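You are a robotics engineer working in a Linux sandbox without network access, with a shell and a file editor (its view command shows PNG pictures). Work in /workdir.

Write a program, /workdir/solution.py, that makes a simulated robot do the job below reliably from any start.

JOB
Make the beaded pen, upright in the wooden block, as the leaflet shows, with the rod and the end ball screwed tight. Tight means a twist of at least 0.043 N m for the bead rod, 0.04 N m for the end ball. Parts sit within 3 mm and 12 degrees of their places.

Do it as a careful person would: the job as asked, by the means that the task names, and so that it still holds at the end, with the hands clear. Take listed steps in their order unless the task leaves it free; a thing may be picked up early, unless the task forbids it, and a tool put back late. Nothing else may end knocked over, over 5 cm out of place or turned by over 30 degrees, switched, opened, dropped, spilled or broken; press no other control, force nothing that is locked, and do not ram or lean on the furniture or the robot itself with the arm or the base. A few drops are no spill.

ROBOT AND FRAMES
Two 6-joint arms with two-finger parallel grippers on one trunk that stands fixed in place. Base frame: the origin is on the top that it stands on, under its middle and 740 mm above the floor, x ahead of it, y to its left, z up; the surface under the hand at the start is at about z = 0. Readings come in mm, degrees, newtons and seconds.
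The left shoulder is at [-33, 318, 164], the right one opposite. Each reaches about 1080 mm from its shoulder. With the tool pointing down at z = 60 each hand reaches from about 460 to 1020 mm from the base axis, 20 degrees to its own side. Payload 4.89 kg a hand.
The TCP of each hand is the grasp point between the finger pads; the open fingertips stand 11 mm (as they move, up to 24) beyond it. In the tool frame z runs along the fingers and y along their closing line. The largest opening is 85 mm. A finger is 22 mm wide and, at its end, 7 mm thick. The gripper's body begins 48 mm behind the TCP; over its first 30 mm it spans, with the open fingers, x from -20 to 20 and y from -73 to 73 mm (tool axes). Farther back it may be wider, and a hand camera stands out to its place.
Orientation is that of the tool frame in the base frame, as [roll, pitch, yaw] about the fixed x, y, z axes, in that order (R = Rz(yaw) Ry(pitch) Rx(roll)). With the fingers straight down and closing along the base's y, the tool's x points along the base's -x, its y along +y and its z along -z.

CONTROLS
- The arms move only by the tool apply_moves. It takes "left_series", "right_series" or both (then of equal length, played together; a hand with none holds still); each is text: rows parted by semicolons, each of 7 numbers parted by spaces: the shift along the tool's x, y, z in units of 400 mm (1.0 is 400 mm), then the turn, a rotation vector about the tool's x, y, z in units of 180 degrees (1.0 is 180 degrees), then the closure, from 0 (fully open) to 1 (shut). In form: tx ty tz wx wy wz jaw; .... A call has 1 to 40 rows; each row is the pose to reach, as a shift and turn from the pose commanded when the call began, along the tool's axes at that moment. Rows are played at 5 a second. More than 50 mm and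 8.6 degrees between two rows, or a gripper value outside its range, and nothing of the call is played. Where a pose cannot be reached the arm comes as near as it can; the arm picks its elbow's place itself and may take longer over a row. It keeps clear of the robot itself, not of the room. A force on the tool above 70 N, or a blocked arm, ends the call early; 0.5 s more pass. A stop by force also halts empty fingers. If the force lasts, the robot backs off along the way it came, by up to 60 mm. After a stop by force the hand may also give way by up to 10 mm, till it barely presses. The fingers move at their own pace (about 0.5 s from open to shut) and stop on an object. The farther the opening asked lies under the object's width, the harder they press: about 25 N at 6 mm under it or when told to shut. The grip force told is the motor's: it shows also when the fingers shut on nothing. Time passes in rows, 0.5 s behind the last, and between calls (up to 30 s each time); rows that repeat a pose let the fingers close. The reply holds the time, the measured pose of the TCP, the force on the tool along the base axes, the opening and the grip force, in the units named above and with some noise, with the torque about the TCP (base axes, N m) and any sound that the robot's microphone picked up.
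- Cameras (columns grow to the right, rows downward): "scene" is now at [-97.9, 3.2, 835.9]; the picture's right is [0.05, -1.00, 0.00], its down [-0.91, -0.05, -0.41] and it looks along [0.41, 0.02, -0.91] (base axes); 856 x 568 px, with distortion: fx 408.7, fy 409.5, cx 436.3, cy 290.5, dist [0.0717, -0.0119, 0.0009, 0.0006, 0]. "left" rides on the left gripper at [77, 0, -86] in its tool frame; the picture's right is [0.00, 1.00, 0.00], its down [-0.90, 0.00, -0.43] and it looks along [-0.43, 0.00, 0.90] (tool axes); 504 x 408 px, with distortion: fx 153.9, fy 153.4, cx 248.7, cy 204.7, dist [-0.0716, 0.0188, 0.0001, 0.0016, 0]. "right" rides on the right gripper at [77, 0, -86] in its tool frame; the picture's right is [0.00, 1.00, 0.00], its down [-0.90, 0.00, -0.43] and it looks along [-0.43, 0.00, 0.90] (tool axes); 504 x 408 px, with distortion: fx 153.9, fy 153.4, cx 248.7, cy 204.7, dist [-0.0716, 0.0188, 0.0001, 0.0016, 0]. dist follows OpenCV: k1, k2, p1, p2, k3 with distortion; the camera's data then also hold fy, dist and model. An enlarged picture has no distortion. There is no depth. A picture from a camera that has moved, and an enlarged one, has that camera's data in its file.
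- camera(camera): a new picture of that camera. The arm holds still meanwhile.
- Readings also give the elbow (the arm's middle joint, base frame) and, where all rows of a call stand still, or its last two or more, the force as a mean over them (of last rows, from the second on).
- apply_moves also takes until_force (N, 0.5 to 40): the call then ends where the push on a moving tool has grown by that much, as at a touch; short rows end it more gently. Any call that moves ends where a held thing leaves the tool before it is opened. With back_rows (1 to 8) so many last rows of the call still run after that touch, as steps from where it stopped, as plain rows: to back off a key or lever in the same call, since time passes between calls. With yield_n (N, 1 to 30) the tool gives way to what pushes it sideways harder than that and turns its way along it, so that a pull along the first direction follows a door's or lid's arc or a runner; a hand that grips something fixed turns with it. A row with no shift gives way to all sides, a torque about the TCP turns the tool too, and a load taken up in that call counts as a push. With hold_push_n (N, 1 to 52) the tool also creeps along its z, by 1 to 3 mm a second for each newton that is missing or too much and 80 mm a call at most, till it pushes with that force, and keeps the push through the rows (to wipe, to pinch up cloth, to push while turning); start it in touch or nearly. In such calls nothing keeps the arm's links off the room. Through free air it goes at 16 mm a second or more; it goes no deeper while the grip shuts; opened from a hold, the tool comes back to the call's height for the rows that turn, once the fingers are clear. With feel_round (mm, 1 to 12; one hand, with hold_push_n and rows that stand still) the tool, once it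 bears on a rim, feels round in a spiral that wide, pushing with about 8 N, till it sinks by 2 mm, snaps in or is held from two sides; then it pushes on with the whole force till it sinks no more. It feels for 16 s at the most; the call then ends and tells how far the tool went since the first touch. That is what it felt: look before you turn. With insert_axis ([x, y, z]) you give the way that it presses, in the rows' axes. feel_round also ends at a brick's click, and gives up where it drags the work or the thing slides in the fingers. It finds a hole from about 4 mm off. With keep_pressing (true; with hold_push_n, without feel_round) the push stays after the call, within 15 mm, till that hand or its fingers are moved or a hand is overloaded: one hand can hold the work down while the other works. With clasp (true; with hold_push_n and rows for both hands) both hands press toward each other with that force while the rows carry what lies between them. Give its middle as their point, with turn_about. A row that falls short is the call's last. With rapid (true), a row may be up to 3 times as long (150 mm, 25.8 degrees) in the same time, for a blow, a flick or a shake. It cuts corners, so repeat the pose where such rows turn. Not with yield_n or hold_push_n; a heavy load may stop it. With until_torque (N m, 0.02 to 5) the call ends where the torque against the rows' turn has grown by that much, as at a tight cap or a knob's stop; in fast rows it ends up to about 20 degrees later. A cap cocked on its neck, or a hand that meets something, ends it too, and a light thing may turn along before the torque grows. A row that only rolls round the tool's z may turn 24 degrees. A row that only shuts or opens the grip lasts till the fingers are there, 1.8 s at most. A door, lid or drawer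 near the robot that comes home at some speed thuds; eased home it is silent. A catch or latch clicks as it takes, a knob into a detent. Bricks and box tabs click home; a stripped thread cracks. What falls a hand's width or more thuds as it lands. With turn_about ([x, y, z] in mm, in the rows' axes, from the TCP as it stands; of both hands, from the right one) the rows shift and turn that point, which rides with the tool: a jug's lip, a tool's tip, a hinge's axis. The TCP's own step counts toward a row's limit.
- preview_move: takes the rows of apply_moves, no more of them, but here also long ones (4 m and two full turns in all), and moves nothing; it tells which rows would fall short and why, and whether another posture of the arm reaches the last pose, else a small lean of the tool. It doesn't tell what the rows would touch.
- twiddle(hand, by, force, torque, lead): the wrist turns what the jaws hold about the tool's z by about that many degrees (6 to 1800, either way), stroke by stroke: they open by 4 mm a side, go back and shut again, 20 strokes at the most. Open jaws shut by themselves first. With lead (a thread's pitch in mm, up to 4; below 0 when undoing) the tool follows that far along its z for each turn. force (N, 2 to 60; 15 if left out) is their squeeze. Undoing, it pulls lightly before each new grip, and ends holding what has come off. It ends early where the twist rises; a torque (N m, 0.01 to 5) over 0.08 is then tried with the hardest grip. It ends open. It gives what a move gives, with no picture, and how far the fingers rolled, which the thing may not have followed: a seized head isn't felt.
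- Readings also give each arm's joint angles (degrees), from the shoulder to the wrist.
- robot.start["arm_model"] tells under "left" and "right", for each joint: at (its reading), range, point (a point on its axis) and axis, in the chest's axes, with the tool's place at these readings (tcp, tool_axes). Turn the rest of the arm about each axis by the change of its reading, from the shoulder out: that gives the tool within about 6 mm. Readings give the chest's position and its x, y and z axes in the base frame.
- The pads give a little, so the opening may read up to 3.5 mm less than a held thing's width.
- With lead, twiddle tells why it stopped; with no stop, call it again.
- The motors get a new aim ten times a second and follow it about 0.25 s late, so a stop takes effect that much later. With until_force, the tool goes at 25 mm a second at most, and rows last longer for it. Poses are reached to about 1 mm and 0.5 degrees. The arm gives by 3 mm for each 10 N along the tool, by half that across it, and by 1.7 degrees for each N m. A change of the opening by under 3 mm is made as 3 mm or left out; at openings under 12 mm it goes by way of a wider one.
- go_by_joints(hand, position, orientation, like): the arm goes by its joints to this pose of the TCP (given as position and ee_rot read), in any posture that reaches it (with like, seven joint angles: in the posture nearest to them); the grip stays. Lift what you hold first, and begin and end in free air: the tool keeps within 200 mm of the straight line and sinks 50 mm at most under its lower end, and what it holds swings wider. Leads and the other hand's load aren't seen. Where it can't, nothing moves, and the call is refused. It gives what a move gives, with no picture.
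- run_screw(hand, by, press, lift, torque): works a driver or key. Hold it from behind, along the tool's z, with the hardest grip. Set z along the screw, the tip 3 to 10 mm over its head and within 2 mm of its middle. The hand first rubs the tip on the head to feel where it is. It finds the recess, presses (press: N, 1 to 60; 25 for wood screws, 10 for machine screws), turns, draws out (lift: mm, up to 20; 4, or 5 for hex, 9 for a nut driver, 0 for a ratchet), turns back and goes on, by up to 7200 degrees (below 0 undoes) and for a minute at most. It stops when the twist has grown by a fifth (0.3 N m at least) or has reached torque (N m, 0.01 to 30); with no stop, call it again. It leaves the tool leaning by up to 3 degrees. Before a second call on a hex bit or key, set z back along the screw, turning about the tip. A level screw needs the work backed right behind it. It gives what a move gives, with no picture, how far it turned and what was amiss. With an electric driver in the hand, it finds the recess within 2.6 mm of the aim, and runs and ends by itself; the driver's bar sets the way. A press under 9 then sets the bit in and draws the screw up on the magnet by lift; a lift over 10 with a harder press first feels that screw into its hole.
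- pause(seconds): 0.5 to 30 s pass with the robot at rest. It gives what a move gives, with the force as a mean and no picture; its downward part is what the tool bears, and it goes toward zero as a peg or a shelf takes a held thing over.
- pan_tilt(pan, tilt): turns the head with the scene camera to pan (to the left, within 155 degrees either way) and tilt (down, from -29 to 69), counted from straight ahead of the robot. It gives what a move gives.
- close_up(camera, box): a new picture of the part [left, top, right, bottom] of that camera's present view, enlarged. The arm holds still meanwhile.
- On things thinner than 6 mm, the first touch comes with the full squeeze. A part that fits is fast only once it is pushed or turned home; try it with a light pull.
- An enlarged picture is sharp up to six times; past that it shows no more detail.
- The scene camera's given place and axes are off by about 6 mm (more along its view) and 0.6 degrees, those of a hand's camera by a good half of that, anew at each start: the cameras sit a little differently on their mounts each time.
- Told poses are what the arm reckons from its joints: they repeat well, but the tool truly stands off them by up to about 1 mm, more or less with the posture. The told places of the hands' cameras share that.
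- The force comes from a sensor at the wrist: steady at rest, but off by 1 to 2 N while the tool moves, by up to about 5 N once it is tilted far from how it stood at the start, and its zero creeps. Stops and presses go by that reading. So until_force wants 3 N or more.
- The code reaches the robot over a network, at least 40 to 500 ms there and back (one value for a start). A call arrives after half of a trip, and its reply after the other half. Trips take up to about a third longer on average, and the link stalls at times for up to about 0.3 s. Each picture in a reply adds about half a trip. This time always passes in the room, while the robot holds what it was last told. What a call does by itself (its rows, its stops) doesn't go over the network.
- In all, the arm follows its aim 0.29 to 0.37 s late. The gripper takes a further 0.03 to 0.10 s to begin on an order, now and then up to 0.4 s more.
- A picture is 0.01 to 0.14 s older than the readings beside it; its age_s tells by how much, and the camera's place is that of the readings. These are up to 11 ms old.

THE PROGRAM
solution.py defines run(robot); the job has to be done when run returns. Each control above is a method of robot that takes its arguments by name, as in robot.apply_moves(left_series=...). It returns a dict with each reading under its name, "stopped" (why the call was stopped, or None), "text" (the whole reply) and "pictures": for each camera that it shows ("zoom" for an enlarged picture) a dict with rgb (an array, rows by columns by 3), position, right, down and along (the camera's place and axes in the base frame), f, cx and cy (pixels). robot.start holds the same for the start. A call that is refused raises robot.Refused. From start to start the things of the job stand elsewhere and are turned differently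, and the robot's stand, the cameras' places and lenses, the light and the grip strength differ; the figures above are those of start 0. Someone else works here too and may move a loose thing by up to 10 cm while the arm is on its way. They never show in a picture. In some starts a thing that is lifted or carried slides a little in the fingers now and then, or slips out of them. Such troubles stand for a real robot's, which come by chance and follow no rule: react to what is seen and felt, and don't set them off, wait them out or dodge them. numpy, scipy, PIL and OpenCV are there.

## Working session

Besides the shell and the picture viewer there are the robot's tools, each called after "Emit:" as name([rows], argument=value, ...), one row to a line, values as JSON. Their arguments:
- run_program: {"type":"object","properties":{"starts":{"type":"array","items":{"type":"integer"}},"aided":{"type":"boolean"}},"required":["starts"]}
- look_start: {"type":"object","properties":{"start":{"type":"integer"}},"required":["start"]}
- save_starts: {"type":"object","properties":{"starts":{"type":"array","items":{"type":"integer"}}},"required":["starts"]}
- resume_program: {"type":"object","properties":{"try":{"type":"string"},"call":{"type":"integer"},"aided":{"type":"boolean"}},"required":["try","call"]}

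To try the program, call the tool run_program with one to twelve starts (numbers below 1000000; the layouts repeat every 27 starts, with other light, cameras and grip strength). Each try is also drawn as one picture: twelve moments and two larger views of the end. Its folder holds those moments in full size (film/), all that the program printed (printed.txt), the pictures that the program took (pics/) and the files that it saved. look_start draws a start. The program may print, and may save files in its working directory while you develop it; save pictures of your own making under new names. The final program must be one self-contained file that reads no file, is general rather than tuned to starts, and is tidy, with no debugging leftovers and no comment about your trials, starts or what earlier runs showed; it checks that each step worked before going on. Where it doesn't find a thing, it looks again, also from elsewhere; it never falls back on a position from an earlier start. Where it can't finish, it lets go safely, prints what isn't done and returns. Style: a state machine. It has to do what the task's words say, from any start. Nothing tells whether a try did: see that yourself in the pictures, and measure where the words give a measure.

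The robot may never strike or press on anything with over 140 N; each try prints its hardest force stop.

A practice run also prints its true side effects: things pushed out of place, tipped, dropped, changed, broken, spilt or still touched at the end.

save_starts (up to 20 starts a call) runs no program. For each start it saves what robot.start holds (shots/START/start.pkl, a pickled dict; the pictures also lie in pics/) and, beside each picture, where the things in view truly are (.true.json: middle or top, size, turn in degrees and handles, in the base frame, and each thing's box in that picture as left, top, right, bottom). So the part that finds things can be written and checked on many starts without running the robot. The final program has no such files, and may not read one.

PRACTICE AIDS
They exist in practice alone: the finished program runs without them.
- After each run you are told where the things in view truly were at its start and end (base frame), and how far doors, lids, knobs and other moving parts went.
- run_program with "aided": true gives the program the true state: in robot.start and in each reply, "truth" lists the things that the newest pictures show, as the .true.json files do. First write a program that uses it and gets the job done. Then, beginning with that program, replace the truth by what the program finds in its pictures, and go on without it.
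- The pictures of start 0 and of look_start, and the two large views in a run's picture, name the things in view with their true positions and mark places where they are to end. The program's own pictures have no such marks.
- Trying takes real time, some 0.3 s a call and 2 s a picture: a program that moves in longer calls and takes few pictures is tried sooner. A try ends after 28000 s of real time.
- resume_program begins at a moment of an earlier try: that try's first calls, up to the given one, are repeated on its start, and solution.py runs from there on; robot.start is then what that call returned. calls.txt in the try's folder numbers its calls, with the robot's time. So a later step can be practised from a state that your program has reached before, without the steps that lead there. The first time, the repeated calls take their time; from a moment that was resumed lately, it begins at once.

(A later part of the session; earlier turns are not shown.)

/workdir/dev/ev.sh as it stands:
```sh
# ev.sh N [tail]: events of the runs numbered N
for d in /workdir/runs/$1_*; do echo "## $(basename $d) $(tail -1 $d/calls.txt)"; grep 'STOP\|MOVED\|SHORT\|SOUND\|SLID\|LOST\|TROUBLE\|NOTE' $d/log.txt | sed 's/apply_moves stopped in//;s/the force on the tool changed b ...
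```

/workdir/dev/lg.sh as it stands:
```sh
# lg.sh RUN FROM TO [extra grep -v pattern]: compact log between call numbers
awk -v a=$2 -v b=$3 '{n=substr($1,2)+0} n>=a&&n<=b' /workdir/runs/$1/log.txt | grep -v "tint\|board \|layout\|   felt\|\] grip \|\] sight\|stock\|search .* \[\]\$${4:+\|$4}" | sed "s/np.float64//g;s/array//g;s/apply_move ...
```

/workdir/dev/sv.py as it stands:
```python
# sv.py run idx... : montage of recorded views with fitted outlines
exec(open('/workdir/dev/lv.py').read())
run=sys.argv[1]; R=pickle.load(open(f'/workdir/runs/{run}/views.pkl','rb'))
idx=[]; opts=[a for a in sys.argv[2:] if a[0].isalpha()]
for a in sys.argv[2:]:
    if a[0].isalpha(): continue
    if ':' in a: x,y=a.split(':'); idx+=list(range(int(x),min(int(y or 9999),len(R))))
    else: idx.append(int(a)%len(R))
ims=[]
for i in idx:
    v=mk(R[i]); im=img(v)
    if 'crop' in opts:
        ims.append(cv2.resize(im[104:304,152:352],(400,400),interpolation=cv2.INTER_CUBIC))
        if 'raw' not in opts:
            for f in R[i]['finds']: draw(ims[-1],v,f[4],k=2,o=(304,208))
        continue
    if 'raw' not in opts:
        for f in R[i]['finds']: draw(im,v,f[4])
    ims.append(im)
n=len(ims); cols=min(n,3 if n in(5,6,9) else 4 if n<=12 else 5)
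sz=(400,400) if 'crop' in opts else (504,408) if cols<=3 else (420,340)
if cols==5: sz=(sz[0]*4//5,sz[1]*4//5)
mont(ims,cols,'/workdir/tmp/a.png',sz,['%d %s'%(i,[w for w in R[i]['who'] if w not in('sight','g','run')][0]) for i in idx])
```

Emit:
run_program(starts=[37,38,39,40,41,42,43,44,45,46], aided=true)

```text
start 37: the program ran to its end; ended at 1433 s after 657 calls; force stops 0; side effects: none; picture: runs/044_start37/film.png
truly, at the start (base frame, mm): wooden pen block middle [284.0, 22.0, 23.0], turned -109.0 degrees; short pen barrel middle [390.0, 223.0, 54.0], turned -98.0 degrees; brass ink cartridge middle [381.0, 155.0, 57.0], turned -98.0 degrees; pink bead middle [294.0, -134.0, 31.0], turned -71.0 degrees; gold spacer middle [380.0, -214.0, 28.0], turned -71.0 degrees; white bead middle [259.0, -201.0, 32.0], turned -71.0 degrees; big teal bead middle [311.0, -183.0, 34.0], turned -71.0 degrees; yellow bead middle [346.0, -116.0, 32.0], turned -71.0 degrees; gold spacer middle [242.0, -152.0, 28.0], turned -71.0 degrees; pink bead middle [328.0, -232.0, 31.0], turned -71.0 degrees; bead rod middle [306.0, 235.0, 66.0], turned -98.0 degrees; end ball middle [296.0, 166.0, 32.0], turned -98.0 degrees; beaded pen leaflet middle [610.0, 69.0, 133.0], turned -92.0 degrees; black bead middle [363.0, -165.0, 31.0], turned -71.0 degrees; red bead middle [276.0, -250.0, 32.0], turned -71.0 degrees; pen parts board middle [345.0, 194.0, 24.0], turned -98.0 degrees
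truly, at the end (base frame, mm): wooden pen block middle [283.0, 22.0, 23.0], turned -109.0 degrees; short pen barrel middle [283.0, 22.0, 46.0], turned -145.0 degrees; pink bead middle [283.0, 23.0, 100.0], turned -94.0 degrees; gold spacer middle [283.0, 22.0, 153.0], turned -72.0 degrees; white bead middle [283.0, 23.0, 116.0], turned -91.0 degrees; big teal bead middle [283.0, 23.0, 130.0], turned -99.0 degrees; yellow bead middle [283.0, 23.0, 144.0], turned -80.0 degrees; gold spacer middle [283.0, 22.0, 108.0], turned -85.0 degrees; pink bead middle [283.0, 22.0, 160.0], turned -72.0 degrees; bead rod middle [283.0, 22.0, 124.0], turned -149.0 degrees; end ball middle [283.0, 22.0, 173.0], turned -66.0 degrees; pen parts board middle [346.0, 194.0, 24.0], turned -98.0 degrees; black bead middle [363.0, -165.0, 31.0], turned -71.0 degrees; bead board middle [311.0, -183.0, 16.0], turned -71.0 degrees; red bead middle [276.0, -250.0, 32.0], turned -71.0 degrees; beaded pen leaflet middle [610.0, 69.0, 133.0], turned -92.0 degrees
barrel: in place
cartridge: in place
bead rod: in place
pink bead: in place
gold spacer: the rod's tip is not where it should be
gold spacer: the rod's tip is not where it should be
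gold spacer: in place
white bead: in place
teal bead: in place
yellow bead: the rod's tip is not where it should be
yellow bead: the rod's tip is not where it should be
yellow bead: the rod's tip is not where it should be
yellow bead: the rod's tip is not where it should be
yellow bead: the rod's tip is not where it should be
yellow bead: in place
gold spacer: in place
pink bead: in place
end ball: in place
The pen is finished.

start 38: the program ran to its end; ended at 1979 s after 1068 calls; force stops 0; side effects: none; picture: runs/044_start38/film.png
truly, at the start (base frame, mm): wooden pen block middle [239.0, -89.0, 23.0], turned -86.0 degrees; short pen barrel middle [339.0, 176.0, 54.0], turned -76.0 degrees; brass ink cartridge middle [356.0, 109.0, 57.0], turned -76.0 degrees; pink bead middle [320.0, -194.0, 31.0], turned -91.0 degrees; gold spacer middle [373.0, -299.0, 28.0], turned -91.0 degrees; white bead middle [264.0, -245.0, 32.0], turned -91.0 degrees; big teal bead middle [319.0, -246.0, 34.0], turned -91.0 degrees; yellow bead middle [375.0, -195.0, 32.0], turned -91.0 degrees; gold spacer middle [265.0, -193.0, 28.0], turned -91.0 degrees; pink bead middle [318.0, -298.0, 31.0], turned -91.0 degrees; bead rod middle [256.0, 156.0, 66.0], turned -76.0 degrees; end ball middle [273.0, 88.0, 32.0], turned -76.0 degrees; beaded pen leaflet middle [565.0, 85.0, 133.0], turned -88.0 degrees; mica tub middle [615.0, -670.0, 35.0], turned -74.0 degrees; black bead middle [374.0, -247.0, 31.0], turned -91.0 degrees; pen parts board middle [308.0, 133.0, 24.0], turned -76.0 degrees
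truly, at the end (base frame, mm): wooden pen block middle [238.0, -89.0, 23.0], turned -87.0 degrees; short pen barrel middle [238.0, -90.0, 46.0], turned -120.0 degrees; pink bead middle [238.0, -89.0, 100.0], turned -72.0 degrees; gold spacer middle [237.0, -90.0, 153.0], turned -114.0 degrees; white bead middle [237.0, -90.0, 116.0], turned -119.0 degrees; big teal bead middle [237.0, -90.0, 130.0], turned -119.0 degrees; yellow bead middle [237.0, -90.0, 144.0], turned -74.0 degrees; gold spacer middle [237.0, -90.0, 108.0], turned -149.0 degrees; pink bead middle [237.0, -90.0, 160.0], turned -101.0 degrees; bead rod middle [238.0, -89.0, 124.0], turned -130.0 degrees; end ball middle [238.0, -89.0, 173.0], turned 151.0 degrees; bead board middle [314.0, -251.0, 16.0], turned -90.0 degrees; black bead middle [368.0, -252.0, 31.0], turned -90.0 degrees; red bead middle [258.0, -303.0, 32.0], turned -90.0 degrees; pen parts board middle [308.0, 133.0, 24.0], turned -76.0 degrees; beaded pen leaflet middle [565.0, 85.0, 133.0], turned -88.0 degrees
barrel: in place
cartridge: in place
bead rod: in place
pink bead: in place
gold spacer: in place
white bead: in place
teal bead: in place
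yellow bead: it has slipped from its place in the fingers
yellow bead: the fingers shut to 0.0 mm on the yellow bead
yellow bead: the fingers shut to 0.0 mm on the yellow bead
yellow bead: in place
gold spacer: in place
pink bead: in place
end ball: it does not go on
end ball: it does not go on
end ball: it does not go on
end ball: in place
The pen is finished.

start 39: the program ran to its end; ended at 1068 s after 555 calls; force stops 0; side effects: none; picture: runs/044_start39/film.png
truly, at the start (base frame, mm): wooden pen block middle [165.0, -7.0, 23.0], turned -97.0 degrees; short pen barrel middle [307.0, 241.0, 54.0], turned -87.0 degrees; brass ink cartridge middle [312.0, 172.0, 57.0], turned -87.0 degrees; pink bead middle [252.0, -169.0, 31.0], turned -103.0 degrees; gold spacer middle [283.0, -282.0, 28.0], turned -103.0 degrees; white bead middle [187.0, -207.0, 32.0], turned -103.0 degrees; big teal bead middle [241.0, -219.0, 34.0], turned -103.0 degrees; yellow bead middle [306.0, -181.0, 32.0], turned -103.0 degrees; gold spacer middle [199.0, -157.0, 28.0], turned -103.0 degrees; pink bead middle [230.0, -270.0, 31.0], turned -103.0 degrees; bead rod middle [222.0, 237.0, 66.0], turned -87.0 degrees; end ball middle [226.0, 167.0, 32.0], turned -87.0 degrees; beaded pen leaflet middle [495.0, -85.0, 133.0], turned -93.0 degrees; mica tub middle [565.0, -620.0, 35.0], turned -74.0 degrees; black bead middle [295.0, -231.0, 31.0], turned -103.0 degrees; bead board middle [241.0, -219.0, 16.0], turned -103.0 degrees
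truly, at the end (base frame, mm): wooden pen block middle [165.0, -8.0, 23.0], turned -97.0 degrees; short pen barrel middle [165.0, -8.0, 46.0], turned -178.0 degrees; pink bead middle [165.0, -8.0, 100.0], turned -146.0 degrees; gold spacer middle [165.0, -8.0, 153.0], turned -145.0 degrees; white bead middle [165.0, -8.0, 116.0], turned -140.0 degrees; big teal bead middle [165.0, -8.0, 130.0], turned -140.0 degrees; yellow bead middle [165.0, -8.0, 144.0], turned 156.0 degrees; gold spacer middle [165.0, -7.0, 108.0], turned -142.0 degrees; pink bead middle [165.0, -8.0, 160.0], turned -139.0 degrees; bead rod middle [165.0, -8.0, 124.0], turned -130.0 degrees; end ball middle [165.0, -8.0, 173.0], turned -51.0 degrees; bead board middle [240.0, -220.0, 16.0], turned -103.0 degrees; red bead middle [175.0, -258.0, 32.0], turned -103.0 degrees; pen parts board middle [270.0, 204.0, 24.0], turned -87.0 degrees; black bead middle [294.0, -232.0, 31.0], turned -103.0 degrees; beaded pen leaflet middle [495.0, -85.0, 133.0], turned -93.0 degrees
barrel: in place
cartridge: in place
bead rod: in place
pink bead: in place
gold spacer: in place
white bead: in place
teal bead: in place
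yellow bead: in place
gold spacer: in place
pink bead: in place
end ball: in place
The pen is finished.

start 40: the program ran to its end; ended at 1199 s after 556 calls; force stops 0; side effects: none; picture: runs/044_start40/film.png
truly, at the start (base frame, mm): wooden pen block middle [156.0, -40.0, 23.0], turned -71.0 degrees; short pen barrel middle [225.0, 186.0, 54.0], turned -83.0 degrees; brass ink cartridge middle [235.0, 117.0, 57.0], turned -83.0 degrees; pink bead middle [241.0, -148.0, 31.0], turned -90.0 degrees; gold spacer middle [296.0, -252.0, 28.0], turned -90.0 degrees; white bead middle [186.0, -200.0, 32.0], turned -90.0 degrees; big teal bead middle [241.0, -200.0, 34.0], turned -90.0 degrees; yellow bead middle [296.0, -148.0, 32.0], turned -90.0 degrees; gold spacer middle [186.0, -148.0, 28.0], turned -90.0 degrees; pink bead middle [241.0, -252.0, 31.0], turned -90.0 degrees; bead rod middle [141.0, 175.0, 66.0], turned -83.0 degrees; end ball middle [150.0, 106.0, 32.0], turned -83.0 degrees; beaded pen leaflet middle [457.0, -64.0, 133.0], turned -87.0 degrees; mica tub middle [515.0, -670.0, 35.0], turned -74.0 degrees; black bead middle [296.0, -200.0, 31.0], turned -90.0 degrees; bead board middle [241.0, -200.0, 16.0], turned -90.0 degrees
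truly, at the end (base frame, mm): wooden pen block middle [155.0, -39.0, 23.0], turned -71.0 degrees; short pen barrel middle [155.0, -39.0, 46.0], turned 171.0 degrees; pink bead middle [155.0, -39.0, 100.0], turned -99.0 degrees; gold spacer middle [155.0, -39.0, 153.0], turned 173.0 degrees; white bead middle [155.0, -39.0, 116.0], turned -126.0 degrees; big teal bead middle [155.0, -39.0, 130.0], turned -126.0 degrees; yellow bead middle [155.0, -39.0, 144.0], turned 175.0 degrees; gold spacer middle [155.0, -39.0, 108.0], turned -150.0 degrees; pink bead middle [155.0, -39.0, 160.0], turned -127.0 degrees; bead rod middle [155.0, -39.0, 124.0], turned -129.0 degrees; end ball middle [155.0, -39.0, 173.0], turned -51.0 degrees; bead board middle [241.0, -200.0, 16.0], turned -90.0 degrees; pen parts board middle [191.0, 146.0, 24.0], turned -83.0 degrees; black bead middle [296.0, -200.0, 31.0], turned -90.0 degrees; red bead middle [186.0, -252.0, 32.0], turned -90.0 degrees; beaded pen leaflet middle [457.0, -64.0, 133.0], turned -87.0 degrees
barrel: in place
cartridge: in place
bead rod: in place
pink bead: in place
gold spacer: in place
white bead: in place
teal bead: in place
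yellow bead: in place
gold spacer: in place
pink bead: in place
end ball: in place
The pen is finished.

start 41: the program ran to its end; ended at 974 s after 555 calls; force stops 0; side effects: none; picture: runs/044_start41/film.png
truly, at the start (base frame, mm): wooden pen block middle [302.0, 36.0, 23.0], turned -93.0 degrees; short pen barrel middle [396.0, 273.0, 54.0], turned -92.0 degrees; brass ink cartridge middle [394.0, 204.0, 57.0], turned -92.0 degrees; pink bead middle [348.0, -111.0, 31.0], turned -117.0 degrees; gold spacer middle [350.0, -228.0, 28.0], turned -117.0 degrees; white bead middle [275.0, -132.0, 32.0], turned -117.0 degrees; big teal bead middle [324.0, -157.0, 34.0], turned -117.0 degrees; yellow bead middle [397.0, -136.0, 32.0], turned -117.0 degrees; gold spacer middle [299.0, -86.0, 28.0], turned -117.0 degrees; pink bead middle [301.0, -203.0, 31.0], turned -117.0 degrees; bead rod middle [311.0, 277.0, 66.0], turned -92.0 degrees; end ball middle [308.0, 207.0, 32.0], turned -92.0 degrees; beaded pen leaflet middle [597.0, -66.0, 133.0], turned -94.0 degrees; black bead middle [373.0, -182.0, 31.0], turned -117.0 degrees; mica tub middle [665.0, -570.0, 35.0], turned -75.0 degrees; bead board middle [324.0, -157.0, 16.0], turned -117.0 degrees
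truly, at the end (base frame, mm): wooden pen block middle [301.0, 36.0, 23.0], turned -93.0 degrees; short pen barrel middle [301.0, 36.0, 46.0], turned -143.0 degrees; pink bead middle [301.0, 37.0, 100.0], turned -151.0 degrees; gold spacer middle [301.0, 36.0, 153.0], turned -137.0 degrees; white bead middle [301.0, 36.0, 116.0], turned -141.0 degrees; big teal bead middle [301.0, 36.0, 130.0], turned -141.0 degrees; yellow bead middle [301.0, 36.0, 144.0], turned -149.0 degrees; gold spacer middle [301.0, 37.0, 108.0], turned -147.0 degrees; pink bead middle [301.0, 36.0, 160.0], turned -118.0 degrees; bead rod middle [301.0, 36.0, 124.0], turned -146.0 degrees; end ball middle [301.0, 36.0, 173.0], turned -62.0 degrees; bead board middle [324.0, -157.0, 16.0], turned -117.0 degrees; red bead middle [252.0, -178.0, 32.0], turned -117.0 degrees; pen parts board middle [355.0, 240.0, 24.0], turned -92.0 degrees; black bead middle [373.0, -182.0, 31.0], turned -117.0 degrees; beaded pen leaflet middle [597.0, -66.0, 133.0], turned -94.0 degrees
barrel: in place
cartridge: in place
bead rod: in place
pink bead: in place
gold spacer: in place
white bead: in place
teal bead: in place
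yellow bead: in place
gold spacer: in place
pink bead: in place
end ball: in place
The pen is finished.

start 42: the program ran to its end; ended at 1012 s after 556 calls; force stops 0; side effects: none; picture: runs/044_start42/film.png
truly, at the start (base frame, mm): wooden pen block middle [216.0, -62.0, 23.0], turned -98.0 degrees; short pen barrel middle [324.0, 189.0, 54.0], turned -75.0 degrees; brass ink cartridge middle [343.0, 122.0, 57.0], turned -75.0 degrees; pink bead middle [322.0, -201.0, 31.0], turned -101.0 degrees; gold spacer middle [355.0, -314.0, 28.0], turned -101.0 degrees; white bead middle [257.0, -241.0, 32.0], turned -101.0 degrees; big teal bead middle [311.0, -252.0, 34.0], turned -101.0 degrees; yellow bead middle [375.0, -212.0, 32.0], turned -101.0 degrees; gold spacer middle [268.0, -190.0, 28.0], turned -101.0 degrees; pink bead middle [301.0, -303.0, 31.0], turned -101.0 degrees; bead rod middle [242.0, 167.0, 66.0], turned -75.0 degrees; end ball middle [260.0, 99.0, 32.0], turned -75.0 degrees; beaded pen leaflet middle [542.0, 19.0, 133.0], turned -93.0 degrees; mica tub middle [615.0, -670.0, 35.0], turned -74.0 degrees; black bead middle [365.0, -263.0, 31.0], turned -101.0 degrees; bead board middle [311.0, -252.0, 16.0], turned -101.0 degrees
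truly, at the end (base frame, mm): wooden pen block middle [216.0, -62.0, 23.0], turned -98.0 degrees; short pen barrel middle [216.0, -62.0, 46.0], turned -123.0 degrees; pink bead middle [216.0, -61.0, 100.0], turned -142.0 degrees; gold spacer middle [216.0, -61.0, 153.0], turned 171.0 degrees; white bead middle [216.0, -61.0, 116.0], turned -140.0 degrees; big teal bead middle [216.0, -61.0, 130.0], turned -140.0 degrees; yellow bead middle [216.0, -61.0, 144.0], turned 168.0 degrees; gold spacer middle [216.0, -62.0, 108.0], turned -154.0 degrees; pink bead middle [216.0, -61.0, 160.0], turned -137.0 degrees; bead rod middle [216.0, -62.0, 124.0], turned -128.0 degrees; end ball middle [216.0, -62.0, 173.0], turned -44.0 degrees; red bead middle [247.0, -292.0, 32.0], turned -101.0 degrees; bead board middle [311.0, -252.0, 16.0], turned -101.0 degrees; pen parts board middle [294.0, 145.0, 24.0], turned -75.0 degrees; black bead middle [365.0, -263.0, 31.0], turned -101.0 degrees; beaded pen leaflet middle [542.0, 19.0, 133.0], turned -93.0 degrees
barrel: in place
cartridge: in place
bead rod: in place
pink bead: in place
gold spacer: in place
white bead: in place
teal bead: in place
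yellow bead: in place
gold spacer: in place
pink bead: in place
end ball: in place
The pen is finished.

start 43: the program ran to its end; ended at 1094 s after 600 calls; force stops 0; side effects: none; picture: runs/044_start43/film.png
truly, at the start (base frame, mm): wooden pen block middle [128.0, -57.0, 23.0], turned -110.0 degrees; short pen barrel middle [229.0, 191.0, 54.0], turned -108.0 degrees; brass ink cartridge middle [209.0, 125.0, 57.0], turned -108.0 degrees; pink bead middle [208.0, -200.0, 31.0], turned -101.0 degrees; gold spacer middle [242.0, -312.0, 28.0], turned -101.0 degrees; white bead middle [144.0, -240.0, 32.0], turned -101.0 degrees; big teal bead middle [198.0, -251.0, 34.0], turned -101.0 degrees; yellow bead middle [262.0, -210.0, 32.0], turned -101.0 degrees; gold spacer middle [154.0, -189.0, 28.0], turned -101.0 degrees; pink bead middle [188.0, -302.0, 31.0], turned -101.0 degrees; bead rod middle [148.0, 217.0, 66.0], turned -108.0 degrees; end ball middle [127.0, 150.0, 32.0], turned -108.0 degrees; mica tub middle [515.0, -670.0, 35.0], turned -75.0 degrees; beaded pen leaflet middle [441.0, 1.0, 133.0], turned -83.0 degrees; black bead middle [252.0, -261.0, 31.0], turned -101.0 degrees
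truly, at the end (base frame, mm): wooden pen block middle [130.0, -59.0, 23.0], turned -110.0 degrees; short pen barrel middle [130.0, -59.0, 46.0], turned -68.0 degrees; pink bead middle [130.0, -59.0, 100.0], turned -173.0 degrees; gold spacer middle [129.0, -59.0, 153.0], turned -177.0 degrees; white bead middle [130.0, -59.0, 116.0], turned -160.0 degrees; big teal bead middle [129.0, -59.0, 130.0], turned -178.0 degrees; yellow bead middle [130.0, -59.0, 144.0], turned 179.0 degrees; gold spacer middle [130.0, -58.0, 108.0], turned -170.0 degrees; pink bead middle [130.0, -59.0, 160.0], turned 179.0 degrees; bead rod middle [130.0, -59.0, 124.0], turned -86.0 degrees; end ball middle [130.0, -59.0, 173.0], turned 98.0 degrees; bead board middle [198.0, -251.0, 16.0], turned -101.0 degrees; red bead middle [134.0, -291.0, 32.0], turned -101.0 degrees; black bead middle [252.0, -262.0, 31.0], turned -101.0 degrees; pen parts board middle [182.0, 169.0, 24.0], turned -108.0 degrees; beaded pen leaflet middle [441.0, 1.0, 133.0], turned -83.0 degrees
barrel: in place
cartridge: it slipped out of the right hand
cartridge: in place
bead rod: in place
pink bead: in place
gold spacer: in place
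white bead: in place
teal bead: in place
yellow bead: in place
gold spacer: in place
pink bead: in place
end ball: in place
The pen is finished.

start 44: the program ran to its end; ended at 1055 s after 555 calls; force stops 0; side effects: none; picture: runs/044_start44/film.png
truly, at the start (base frame, mm): wooden pen block middle [234.0, -19.0, 23.0], turned -101.0 degrees; short pen barrel middle [325.0, 259.0, 54.0], turned -74.0 degrees; brass ink cartridge middle [345.0, 192.0, 57.0], turned -74.0 degrees; pink bead middle [283.0, -137.0, 31.0], turned -99.0 degrees; gold spacer middle [322.0, -248.0, 28.0], turned -99.0 degrees; white bead middle [221.0, -180.0, 32.0], turned -99.0 degrees; big teal bead middle [276.0, -188.0, 34.0], turned -99.0 degrees; yellow bead middle [338.0, -145.0, 32.0], turned -99.0 degrees; gold spacer middle [229.0, -128.0, 28.0], turned -99.0 degrees; pink bead middle [268.0, -239.0, 31.0], turned -99.0 degrees; bead rod middle [243.0, 235.0, 66.0], turned -74.0 degrees; end ball middle [263.0, 168.0, 32.0], turned -74.0 degrees; beaded pen leaflet middle [561.0, -87.0, 133.0], turned -88.0 degrees; mica tub middle [615.0, -620.0, 35.0], turned -74.0 degrees; black bead middle [330.0, -196.0, 31.0], turned -99.0 degrees; bead board middle [276.0, -188.0, 16.0], turned -99.0 degrees
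truly, at the end (base frame, mm): wooden pen block middle [234.0, -19.0, 23.0], turned -101.0 degrees; short pen barrel middle [234.0, -19.0, 46.0], turned -123.0 degrees; pink bead middle [234.0, -19.0, 100.0], turned -153.0 degrees; gold spacer middle [234.0, -19.0, 153.0], turned -131.0 degrees; white bead middle [234.0, -19.0, 116.0], turned -139.0 degrees; big teal bead middle [234.0, -18.0, 130.0], turned -132.0 degrees; yellow bead middle [234.0, -18.0, 144.0], turned -136.0 degrees; gold spacer middle [234.0, -19.0, 108.0], turned -139.0 degrees; pink bead middle [234.0, -19.0, 160.0], turned -134.0 degrees; bead rod middle [234.0, -19.0, 124.0], turned -128.0 degrees; end ball middle [234.0, -19.0, 173.0], turned -44.0 degrees; bead board middle [275.0, -188.0, 16.0], turned -99.0 degrees; black bead middle [330.0, -196.0, 31.0], turned -99.0 degrees; red bead middle [213.0, -231.0, 32.0], turned -99.0 degrees; pen parts board middle [296.0, 214.0, 24.0], turned -74.0 degrees; beaded pen leaflet middle [561.0, -87.0, 133.0], turned -88.0 degrees
barrel: in place
cartridge: in place
bead rod: in place
pink bead: in place
gold spacer: in place
white bead: in place
teal bead: in place
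yellow bead: in place
gold spacer: in place
pink bead: in place
end ball: in place
The pen is finished.

start 45: the program ran to its end; ended at 1174 s after 556 calls; force stops 0; side effects: none; picture: runs/044_start45/film.png
truly, at the start (base frame, mm): wooden pen block middle [205.0, -47.0, 23.0], turned -94.0 degrees; short pen barrel middle [275.0, 177.0, 54.0], turned -117.0 degrees; brass ink cartridge middle [245.0, 115.0, 57.0], turned -117.0 degrees; pink bead middle [271.0, -204.0, 31.0], turned -113.0 degrees; gold spacer middle [282.0, -321.0, 28.0], turned -113.0 degrees; white bead middle [200.0, -230.0, 32.0], turned -113.0 degrees; big teal bead middle [251.0, -252.0, 34.0], turned -113.0 degrees; yellow bead middle [322.0, -225.0, 32.0], turned -113.0 degrees; gold spacer middle [220.0, -182.0, 28.0], turned -113.0 degrees; pink bead middle [231.0, -300.0, 31.0], turned -113.0 degrees; bead rod middle [199.0, 215.0, 66.0], turned -117.0 degrees; end ball middle [168.0, 153.0, 32.0], turned -117.0 degrees; beaded pen leaflet middle [493.0, -37.0, 133.0], turned -86.0 degrees; mica tub middle [565.0, -670.0, 35.0], turned -74.0 degrees
truly, at the end (base frame, mm): wooden pen block middle [205.0, -47.0, 23.0], turned -94.0 degrees; short pen barrel middle [205.0, -47.0, 46.0], turned -170.0 degrees; pink bead middle [205.0, -48.0, 100.0], turned -140.0 degrees; gold spacer middle [205.0, -48.0, 153.0], turned -139.0 degrees; white bead middle [205.0, -48.0, 116.0], turned -146.0 degrees; big teal bead middle [205.0, -48.0, 130.0], turned -146.0 degrees; yellow bead middle [205.0, -48.0, 144.0], turned -147.0 degrees; gold spacer middle [205.0, -48.0, 108.0], turned -155.0 degrees; pink bead middle [205.0, -48.0, 160.0], turned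 -146.0 degrees; bead rod middle [205.0, -47.0, 124.0], turned -175.0 degrees; end ball middle [205.0, -47.0, 173.0], turned -104.0 degrees; pen parts board middle [225.0, 163.0, 24.0], turned -117.0 degrees; bead board middle [252.0, -251.0, 16.0], turned -113.0 degrees; red bead middle [181.0, -278.0, 32.0], turned -113.0 degrees; beaded pen leaflet middle [493.0, -37.0, 133.0], turned -86.0 degrees; black bead middle [302.0, -273.0, 31.0], turned -113.0 degrees
barrel: in place
cartridge: in place
bead rod: in place
pink bead: in place
gold spacer: in place
white bead: in place
teal bead: in place
yellow bead: in place
gold spacer: in place
pink bead: in place
end ball: in place
The pen is finished.

start 46: the program ran to its end; ended at 1019 s after 563 calls; force stops 0; side effects: none; picture: runs/044_start46/film.png
truly, at the start (base frame, mm): wooden pen block middle [297.0, -113.0, 23.0], turned -83.0 degrees; short pen barrel middle [373.0, 133.0, 54.0], turned -102.0 degrees; brass ink cartridge middle [360.0, 65.0, 57.0], turned -102.0 degrees; pink bead middle [392.0, -231.0, 31.0], turned -103.0 degrees; gold spacer middle [423.0, -344.0, 28.0], turned -103.0 degrees; white bead middle [327.0, -269.0, 32.0], turned -103.0 degrees; big teal bead middle [380.0, -281.0, 34.0], turned -103.0 degrees; yellow bead middle [445.0, -243.0, 32.0], turned -103.0 degrees; gold spacer middle [338.0, -219.0, 28.0], turned -103.0 degrees; pink bead middle [369.0, -332.0, 31.0], turned -103.0 degrees; bead rod middle [290.0, 150.0, 66.0], turned -102.0 degrees; end ball middle [276.0, 82.0, 32.0], turned -102.0 degrees; beaded pen leaflet middle [600.0, -52.0, 133.0], turned -89.0 degrees; red bead middle [315.0, -320.0, 32.0], turned -103.0 degrees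; black bead middle [434.0, -293.0, 31.0], turned -103.0 degrees; bead board middle [380.0, -281.0, 16.0], turned -103.0 degrees
truly, at the end (base frame, mm): wooden pen block middle [297.0, -113.0, 23.0], turned -83.0 degrees; short pen barrel middle [297.0, -113.0, 46.0], turned -157.0 degrees; pink bead middle [296.0, -113.0, 100.0], turned -135.0 degrees; gold spacer middle [297.0, -113.0, 153.0], turned -146.0 degrees; white bead middle [297.0, -113.0, 116.0], turned -137.0 degrees; big teal bead middle [297.0, -113.0, 130.0], turned -139.0 degrees; yellow bead middle [297.0, -113.0, 144.0], turned 167.0 degrees; gold spacer middle [296.0, -114.0, 108.0], turned -175.0 degrees; pink bead middle [297.0, -113.0, 160.0], turned -138.0 degrees; bead rod middle [297.0, -113.0, 124.0], turned -164.0 degrees; end ball middle [297.0, -113.0, 173.0], turned -82.0 degrees; red bead middle [315.0, -320.0, 32.0], turned -103.0 degrees; bead board middle [380.0, -281.0, 16.0], turned -103.0 degrees; black bead middle [434.0, -293.0, 31.0], turned -103.0 degrees; pen parts board middle [327.0, 107.0, 24.0], turned -102.0 degrees; beaded pen leaflet middle [600.0, -52.0, 133.0], turned -89.0 degrees
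barrel: in place
cartridge: in place
bead rod: in place
pink bead: in place
gold spacer: in place
white bead: in place
teal bead: in place
yellow bead: in place
gold spacer: in place
pink bead: in place
end ball: in place
The pen is finished.
```

```bash
cd /workdir && sh dev/ev.sh 044 | grep -v 'MOVED short'; grep "pinpoint rod's tip" runs/044_start37/log.txt | cut -c1-140
```

```text
## 044_start37 657 1433.0 s close_up
[288] TROUBLE the rod's tip is not where it should be
[299] TROUBLE the rod's tip is not where it should be
[400] TROUBLE the rod's tip is not where it should be
[411] TROUBLE the rod's tip is not where it should be
[422] TROUBLE the rod's tip is not where it should be
[433] TROUBLE the rod's tip is not where it should be
[444] TROUBLE the rod's tip is not where it should be
## 044_start38 1068 1978.9 s close_up
[334]   SLID teal bead [-0.24  0.06 18.2   1.  ] [-0.18  0.48 22.    6.  ] at [ 318.5 -246.1  235. ]
[360]   SLID yellow bead [ 0.15 -0.74 18.    2.  ] [ -0.46  -0.28 -32.    11.  ] at [ 375.6 -194.6  235. ]
[362] TROUBLE it has slipped from its place in the fingers
[363] LOST yellow bead 0 [('yellow b', [241.0, -89.0, 266.0], -105.0, 11)]
[364]   MOVED yellow bead [ 375. -195.   32.] [ 310. -258.   25.] -97.0 98
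[364]   SOUND heard: thud, thud
[385]   MOVED gold spacer [ 265. -193.   28.] [ 365. -305.   28.] -91.0 0
[385]   MOVED pink bead [ 318. -298.   31.] [ 310. -304.   31.] -90.0 0
[385]   MOVED black bead [ 374. -247.   31.] [ 366. -253.   31.] -90.0 0
[385]   MOVED red bead [ 263. -297.   32.] [ 255. -304.   32.] -90.0 0
[385] TROUBLE the fingers shut to 0.0 mm on the yellow bead
[388]   MOVED yellow bead [ 310. -258.   25.] [ 320. -257.   25.] -6.0 69
[388]   MOVED bead board [ 319. -246.   16.] [ 311. -252.   16.] -90.0 0
[408]   MOVED yellow bead [ 320. -257.   25.] [ 413. -174.    6.] 110.0 180
[408] TROUBLE the fingers shut to 0.0 mm on the yellow bead
[515] NOTE miss 1 [('yellow b', [241.0, -89.0, 198.0], -81.0, 173)]
[526] NOTE miss 2 [('yellow b', [240.0, -90.0, 198.0], -81.0, 173)]
[634]   SLID end ball [ 0.29  0.45 18.    1.  ] [ 0.02 -0.6  18.2  26.  ] at [239.8 -88.5 235.2]
[654] NOTE miss 1 [('end ball', [238.0, -89.0, 200.0], 150.0, 26)]
[676] NOTE miss 0 [('end ball', [237.0, -89.0, 201.0], 149.0, 26)]
[676] TROUBLE it does not go on
[702]   MOVED end ball [273.  88.  32.] [289. 132.  24.] -78.0 0
[723]   SLID end ball [-0.19 -0.26 19.3   0.  ] [ 0.17  0.79 18.9  23.  ] at [299.4   0.3 299.9]
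[759] NOTE miss 1 [('end ball', [238.0, -88.0, 200.0], 151.0, 24)]
[781] NOTE miss 0 [('end ball', [238.0, -88.0, 200.0], 152.0, 24)]
[781] TROUBLE it does not go on
[807]   MOVED end ball [289. 132.  24.] [296. 127.  24.] -77.0 0
[841]   SLID end ball [ 0.92  0.43 19.4   0.  ] [ 0.69  0.27 19.7  22.  ] at [ 219.6 -109.8  659.7]
[864] NOTE miss 1 [('end ball', [238.0, -89.0, 200.0], 150.0, 25)]
[886] NOTE miss 0 [('end ball', [239.0, -88.0, 200.0], 150.0, 25)]
[886] TROUBLE it does not go on
[901]   SLID end ball [ 0.69  0.27 19.7  22.  ] [-0.6  -0.21 18.8  29.  ] at [299.4 -40.1 519.8]
[906]   SLID end ball [-0.6  -0.21 18.8  29.  ] [-2.52 -0.54 17.61 30.  ] at [295.  129.3  57.6]
[949]   SLID end ball [ 1.32 -0.09 19.    0.  ] [ 1.04 -0.12 18.9   7.  ] at [239.  -88.7 234.9]
[969] NOTE miss 1 [('end ball', [237.0, -88.0, 201.0], 153.0, 7)]
## 044_start39 555 1067.6 s close_up
## 044_start40 556 1198.8 s close_up
## 044_start41 555 974.3 s close_up
## 044_start42 556 1012.2 s close_up
## 044_start43 600 1093.8 s close_up
[87]   STOP  row 6 (right hand): the held thing left the tool; the commanded pose is now the [210.6, 124.4, 144.1] [-0.2, -0.5, -0.4]
[87] TROUBLE it slipped out of the right hand
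[88] LOST cartridge 0 [('brass in', [210.0, 124.0, 57.0], -123.0, 1)]
[133]   SLID bead rod [ 0.77  0.77 27.8   0.  ] [ 0.62  0.39 30.1   0.  ] at [150.6 215.5 235.1]
[145] NOTE miss 1 [('bead rod', [130.0, -57.0, 149.0], -91.0, 0)]
[296] NOTE miss 1 [('pink bea', [130.0, -59.0, 192.0], -163.0, 1), ('pink bea', [188.0, -302.0, 31.0], -101.0, 0)]
## 044_start44 555 1055.2 s close_up
## 044_start45 556 1174.0 s close_up
## 044_start46 563 1019.4 s close_up
[154] pinpoint rod's tip [283.96  22.78 173.63] [0.15 0.36 0.63] 0.658 [#41, #42]
[262] pinpoint rod's tip [283.73  22.68 171.56] [-0.08  0.26 -0.44] 0.408 [#57, #58]
[288] pinpoint rod's tip [283.63  22.43 171.67] [-0.18  0.01 -0.33] 0.396 [#63, #64]
[299] pinpoint rod's tip [283.81  22.35 171.23] [-0.   -0.07 -0.77] 0.389 [#66, #67]
[310] pinpoint rod's tip [283.35  22.51 171.77] [-0.47  0.08 -0.23] 0.411 [#69, #70]
[348] pinpoint rod's tip [283.69  22.43 171.43] [-0.12  0.01 -0.57] 0.405 [#85, #86]
[374] pinpoint rod's tip [283.89  22.64 170.6 ] [ 0.07  0.22 -1.4 ] 0.458 [#91, #92]
[400] pinpoint rod's tip [283.94  22.59 171.56] [ 0.12  0.16 -0.44] 0.374 [#97, #98]
[411] pinpoint rod's tip [283.65  22.45 171.36] [-0.16  0.02 -0.64] 0.366 [#100, #101]
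[422] pinpoint rod's tip [282.52  22.72 172.77] [-1.29  0.3   0.77] 0.374 [#103, #104]
[433] pinpoint rod's tip [282.47  22.75 171.82] [-1.34  0.33 -0.18] 0.352 [#106, #107]
[444] pinpoint rod's tip [283.73  22.83 170.83] [-0.09  0.4  -1.17] 0.387 [#109, #110]
[455] pinpoint rod's tip [283.96  22.55 170.58] [ 0.15  0.13 -1.42] 0.422 [#112, #113]
[493] pinpoint rod's tip [283.74  22.32 171.13] [-0.08 -0.1  -0.87] 0.425 [#128, #129]
[519] pinpoint rod's tip [283.8   22.38 171.41] [-0.02 -0.04 -0.59] 0.421 [#134, #135]
[568] pinpoint rod's tip [283.75  22.48 171.73] [-0.06  0.06 -0.27] 0.652 [#142, #143]
```

```bash
cd /workdir && python3 dev/sv.py 044_start37 57 58 63 64 97 98 103 104 106 107 142 143 crop; cp tmp/a.png tmp/b.png;  python3 dev/sv.py 044_start37 57 58 63 64 97 98 103 104 106 107 142 143 crop raw; for d in runs/043_* runs/044_*; do echo $(basename $d) $(grep "pinpoint rod's tip" $d/log.txt | sed 's/.*\] \(0\.[0-9]*\) \[#.*/\1/' | cut -c1-4); done
```

```text
043_start27 0.56 0.64 0.64 0.62 0.65 0.60 0.62 0.57 0.56
043_start28 0.57 0.69 0.67 0.68 0.66 0.67 0.69 0.64 0.58
043_start29 0.68 0.61 0.70 0.61 0.71 0.61 0.71 0.58 0.62
043_start30 0.72 0.65 0.68 0.68 0.67 0.64 0.66 0.63 0.57
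043_start31 0.63 0.56 0.57 0.55 0.59 0.59 0.56 0.51 0.56
043_start32 0.69 0.65 0.65 0.64 0.64 0.61 0.65 0.61 0.62
043_start33 0.64 0.59 0.56 0.57 0.58 0.53 0.61 0.59 0.62
043_start34 0.64 0.67 0.67 0.66 0.68 0.67 0.66 0.61 0.66
043_start35 0.68 0.67 0.69 0.67 0.68 0.68 0.68 0.63 0.62
043_start36 0.65 0.64 0.64 0.66 0.65 0.63 0.66 0.59 0.56
044_start37 0.65 0.40 0.39 0.38 0.41 0.40 0.45 0.37 0.36 0.37 0.35 0.38 0.42 0.42 0.42 0.65
044_start38 0.66 0.60 0.60 0.59 0.61 0.58 0.60 0.62 0.63 0.59 0.67 0.63 0.61 0.61 0.61 0.61 0.63 0.59
044_start39 0.65 0.68 0.67 0.67 0.64 0.69 0.65 0.59 0.62
044_start40 0.63 0.63 0.60 0.60 0.61 0.59 0.62 0.57 0.50
044_start41 0.64 0.66 0.65 0.66 0.65 0.59 0.67 0.62 0.61
044_start42 0.72 0.47 0.48 0.47 0.49 0.45 0.45 0.45 0.59
044_start43 0.65 0.63 0.61 0.60 0.63 0.62 0.63 0.60 0.63 0.53
044_start44 0.52 0.62 0.64 0.62 0.64 0.61 0.62 0.55 0.52
044_start45 0.66 0.58 0.57 0.55 0.52 0.56 0.61 0.52 0.60
044_start46 0.66 0.53 0.55 0.53 0.53 0.52 0.54 0.50 0.62
```

View /workdir/tmp/a.png

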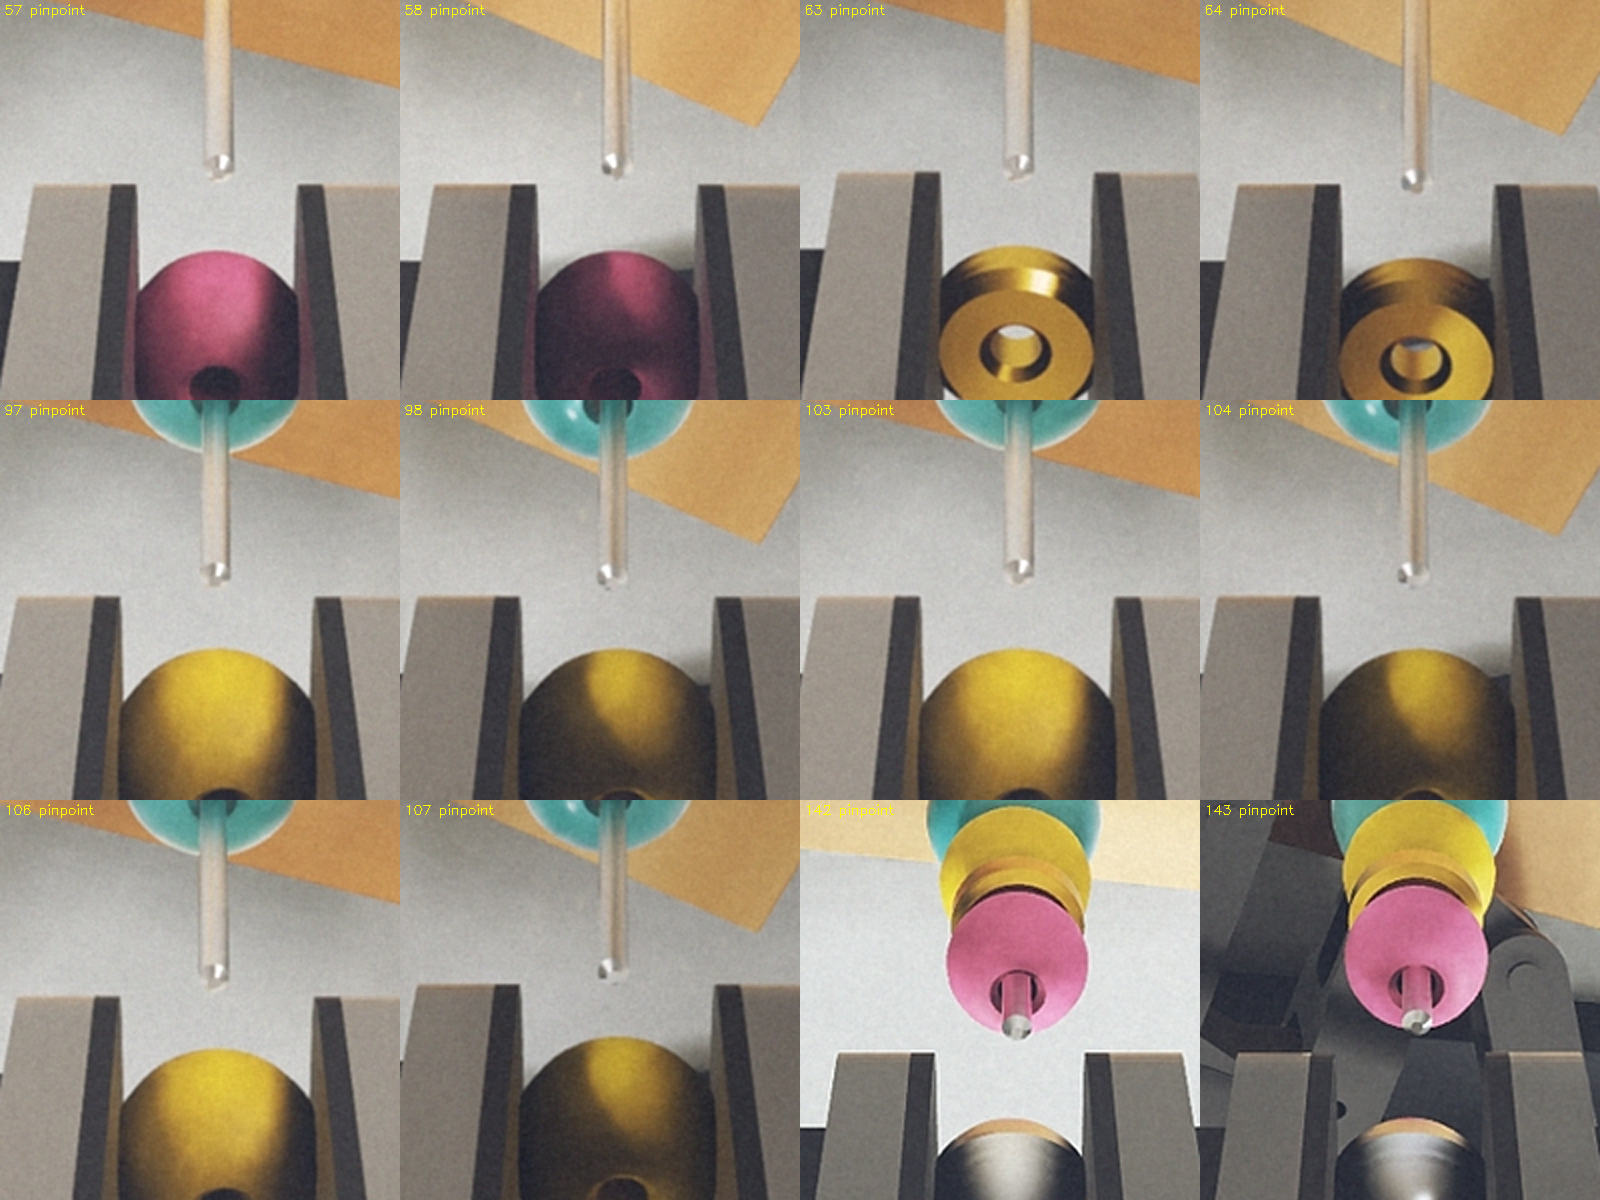

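```bash
cd /workdir && sh dev/lg.sh 044_start38 352 412 'line\|like\|MOVED' | cut -c1-170; echo; sh dev/lg.sh 044_start43 500 600 'line\|like\|MOVED\|gauge' | cut -c1-220
```

```text
[353] pick yellow bead [ 374.81 -194.38 32. ] [-0.19 0.23 0. ] 0.875 #79
[355] pick yellow bead [ 375.53 -194.93 32. ] [ 0.73 -0.56 0. ] 0.796 #80
[357] gripped 13.9 41.0 [-0.3 -0.4 1. ]
[358] == thread_bead 653.5
[360] SLID yellow bead [ 0.15 -0.74 18. 2. ] [ -0.46 -0.28 -32. 11. ] at [ 375.6 -194.6 235. ]
[362] TROUBLE it has slipped from its place in the fingers
[362] == recover 659.1
[363] LOST yellow bead 0 [('yellow b', [241, -89, 266], -105, 11)]
[364] SOUND heard: thud, thud
[366] [('yellow b', [310, -257, 25], -97, 97)]
[366] == locate 664.0
[378] == pick 675.0
[381] pick yellow bead [ 308.34 -254.18 32. ] [0.47 0.25 0. ] 0.629 #92
[383] pick yellow bead [ 306.97 -252.64 32. ] [-1.37 1.54 0. ] 0.427 #93
[385] gripped 0 30.6 [-1.7 -1.3 10. ]
[385] TROUBLE the fingers shut to 0.0 mm on the yellow bead
[385] == recover 693.3
[389] [('yellow b', [320, -257, 25], -6, 69)]
[389] == locate 699.8
[401] == pick 711.0
[404] pick yellow bead [ 318.78 -255.48 32. ] [ 1.03 -0.08 0. ] 0.663 #105
[406] pick yellow bead [ 317.23 -253.63 32. ] [-1.55 1.85 0. ] 0.452 #106
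[408] gripped 0 33.7 [-2. -0.3 8.9]
[408] TROUBLE the fingers shut to 0.0 mm on the yellow bead
[408] == recover 729.5
[412] [('yellow b', [413, -174, 6], 110, 180)]
[412] == locate 736.0

[507] pinpoint rod's tip [129.87 -59.07 171.78] [ 0.4 -0.93 -0.22] 0.532 [#112, #113]
[510] sink 181 False 181.7 [-0.2 -0.2 0.4]
[512] STOP row 12 (right hand): touch [130, -58.7, 194.8] [0.2, 0.3, 0.2]
[512] sink 170.5 True 174.3 [0.2 0.3 0.2]
[513] turned 99.9 173.1 [-1.3 -1.3 3.6] [('bead rod', [130, -59, 124], -86, 0), ('end ball', [129, -58, 175], 98, 8)]
[515] pull 1.5 0.2
[517] pull 3 4.3
[518] == leave 927.1
[519] == check 928.6
[522] check end ball [130.3 -59.34 174. ] [ 0.83 -1.21 0. ] 0.674 #115 [('wooden p', [130, -59, 23], -110, 0), ('end ball', [129, -59, 175], 98, 0)]
[522] == screw_ball 931.2
[529] pinpoint ball [129.63 -59.34 174.9 ] [ 0.16 -1.2 1.4 ] 0.653 [#116, #117]
[532] gripped 11.6 39.9 [-0.2 0.5 0.9]
[535] wrench 131.7 [] [-0.4 -0.5 0. ] [('short pe', [130, -59, 46], -68, 0), ('bead rod', [129, -59, 124], -86, 0), ('end ball', [129, -59, 174], -138, 0)]
[538] gripped 11.6 40.1 [-0.2 0.1 0.1]
[541] wrench 131.7 [] [-0.1 -0.2 -0.1] [('short pe', [130, -59, 46], -68, 0), ('bead rod', [130, -59, 124], -86, 0), ('end ball', [129, -59, 174], -14, 0)]
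[544] gripped 11.9 39.0 [-0.4 -0.4 0.1]
[547] wrench 131.7 [] [ 0.2 -0.1 0.1] [('short pe', [130, -59, 46], -68, 0), ('bead rod', [129, -59, 124], -86, 0), ('end ball', [129, -59, 174], 110, 0)]
[550] gripped 11.9 39.5 [-0.2 0.1 0.2]
[553] wrench 131.7 [] [ 0. -0.2 -0.6] [('short pe', [130, -59, 46], -68, 0), ('bead rod', [130, -59, 124], -86, 0), ('end ball', [129, -59, 173], -126, 0)]
[556] gripped 11.9 39.8 [-0.7 0.3 0.2]
[557] STOP row 18 (right hand): the torque grew by the amount asked; the commanded pose is [129.7, -59.1, 190.3] [-0.2, 0, 0.3]
[577] wrench 212.4 [0.13 0.19 0.17] [ 0. -0.2 0.1] [('short pe', [130, -59, 46], -68, 0), ('bead rod', [129, -59, 124], -86, 0), ('end ball', [129, -59, 173], 98, 0)]
[586] == inspect 1071.3
[597] pinpoint ball [130.07 -59.08 173.38] [ 0.6 -0.95 0.88] 0.628 [#118, #119]
[600] pinpoint barrel [129.79 -59.22 46.7 ] [ 0.32 -1.08 0.7 ] 0.536 [#120, #121]
[600] inspect [130.07 -59.08 173.38] [129.79 -59.22 46.7 ] 0.312 [('wooden p', [130, -59, 23], -110, 0), ('end ball', [130, -59, 173], 98, 0)]
```

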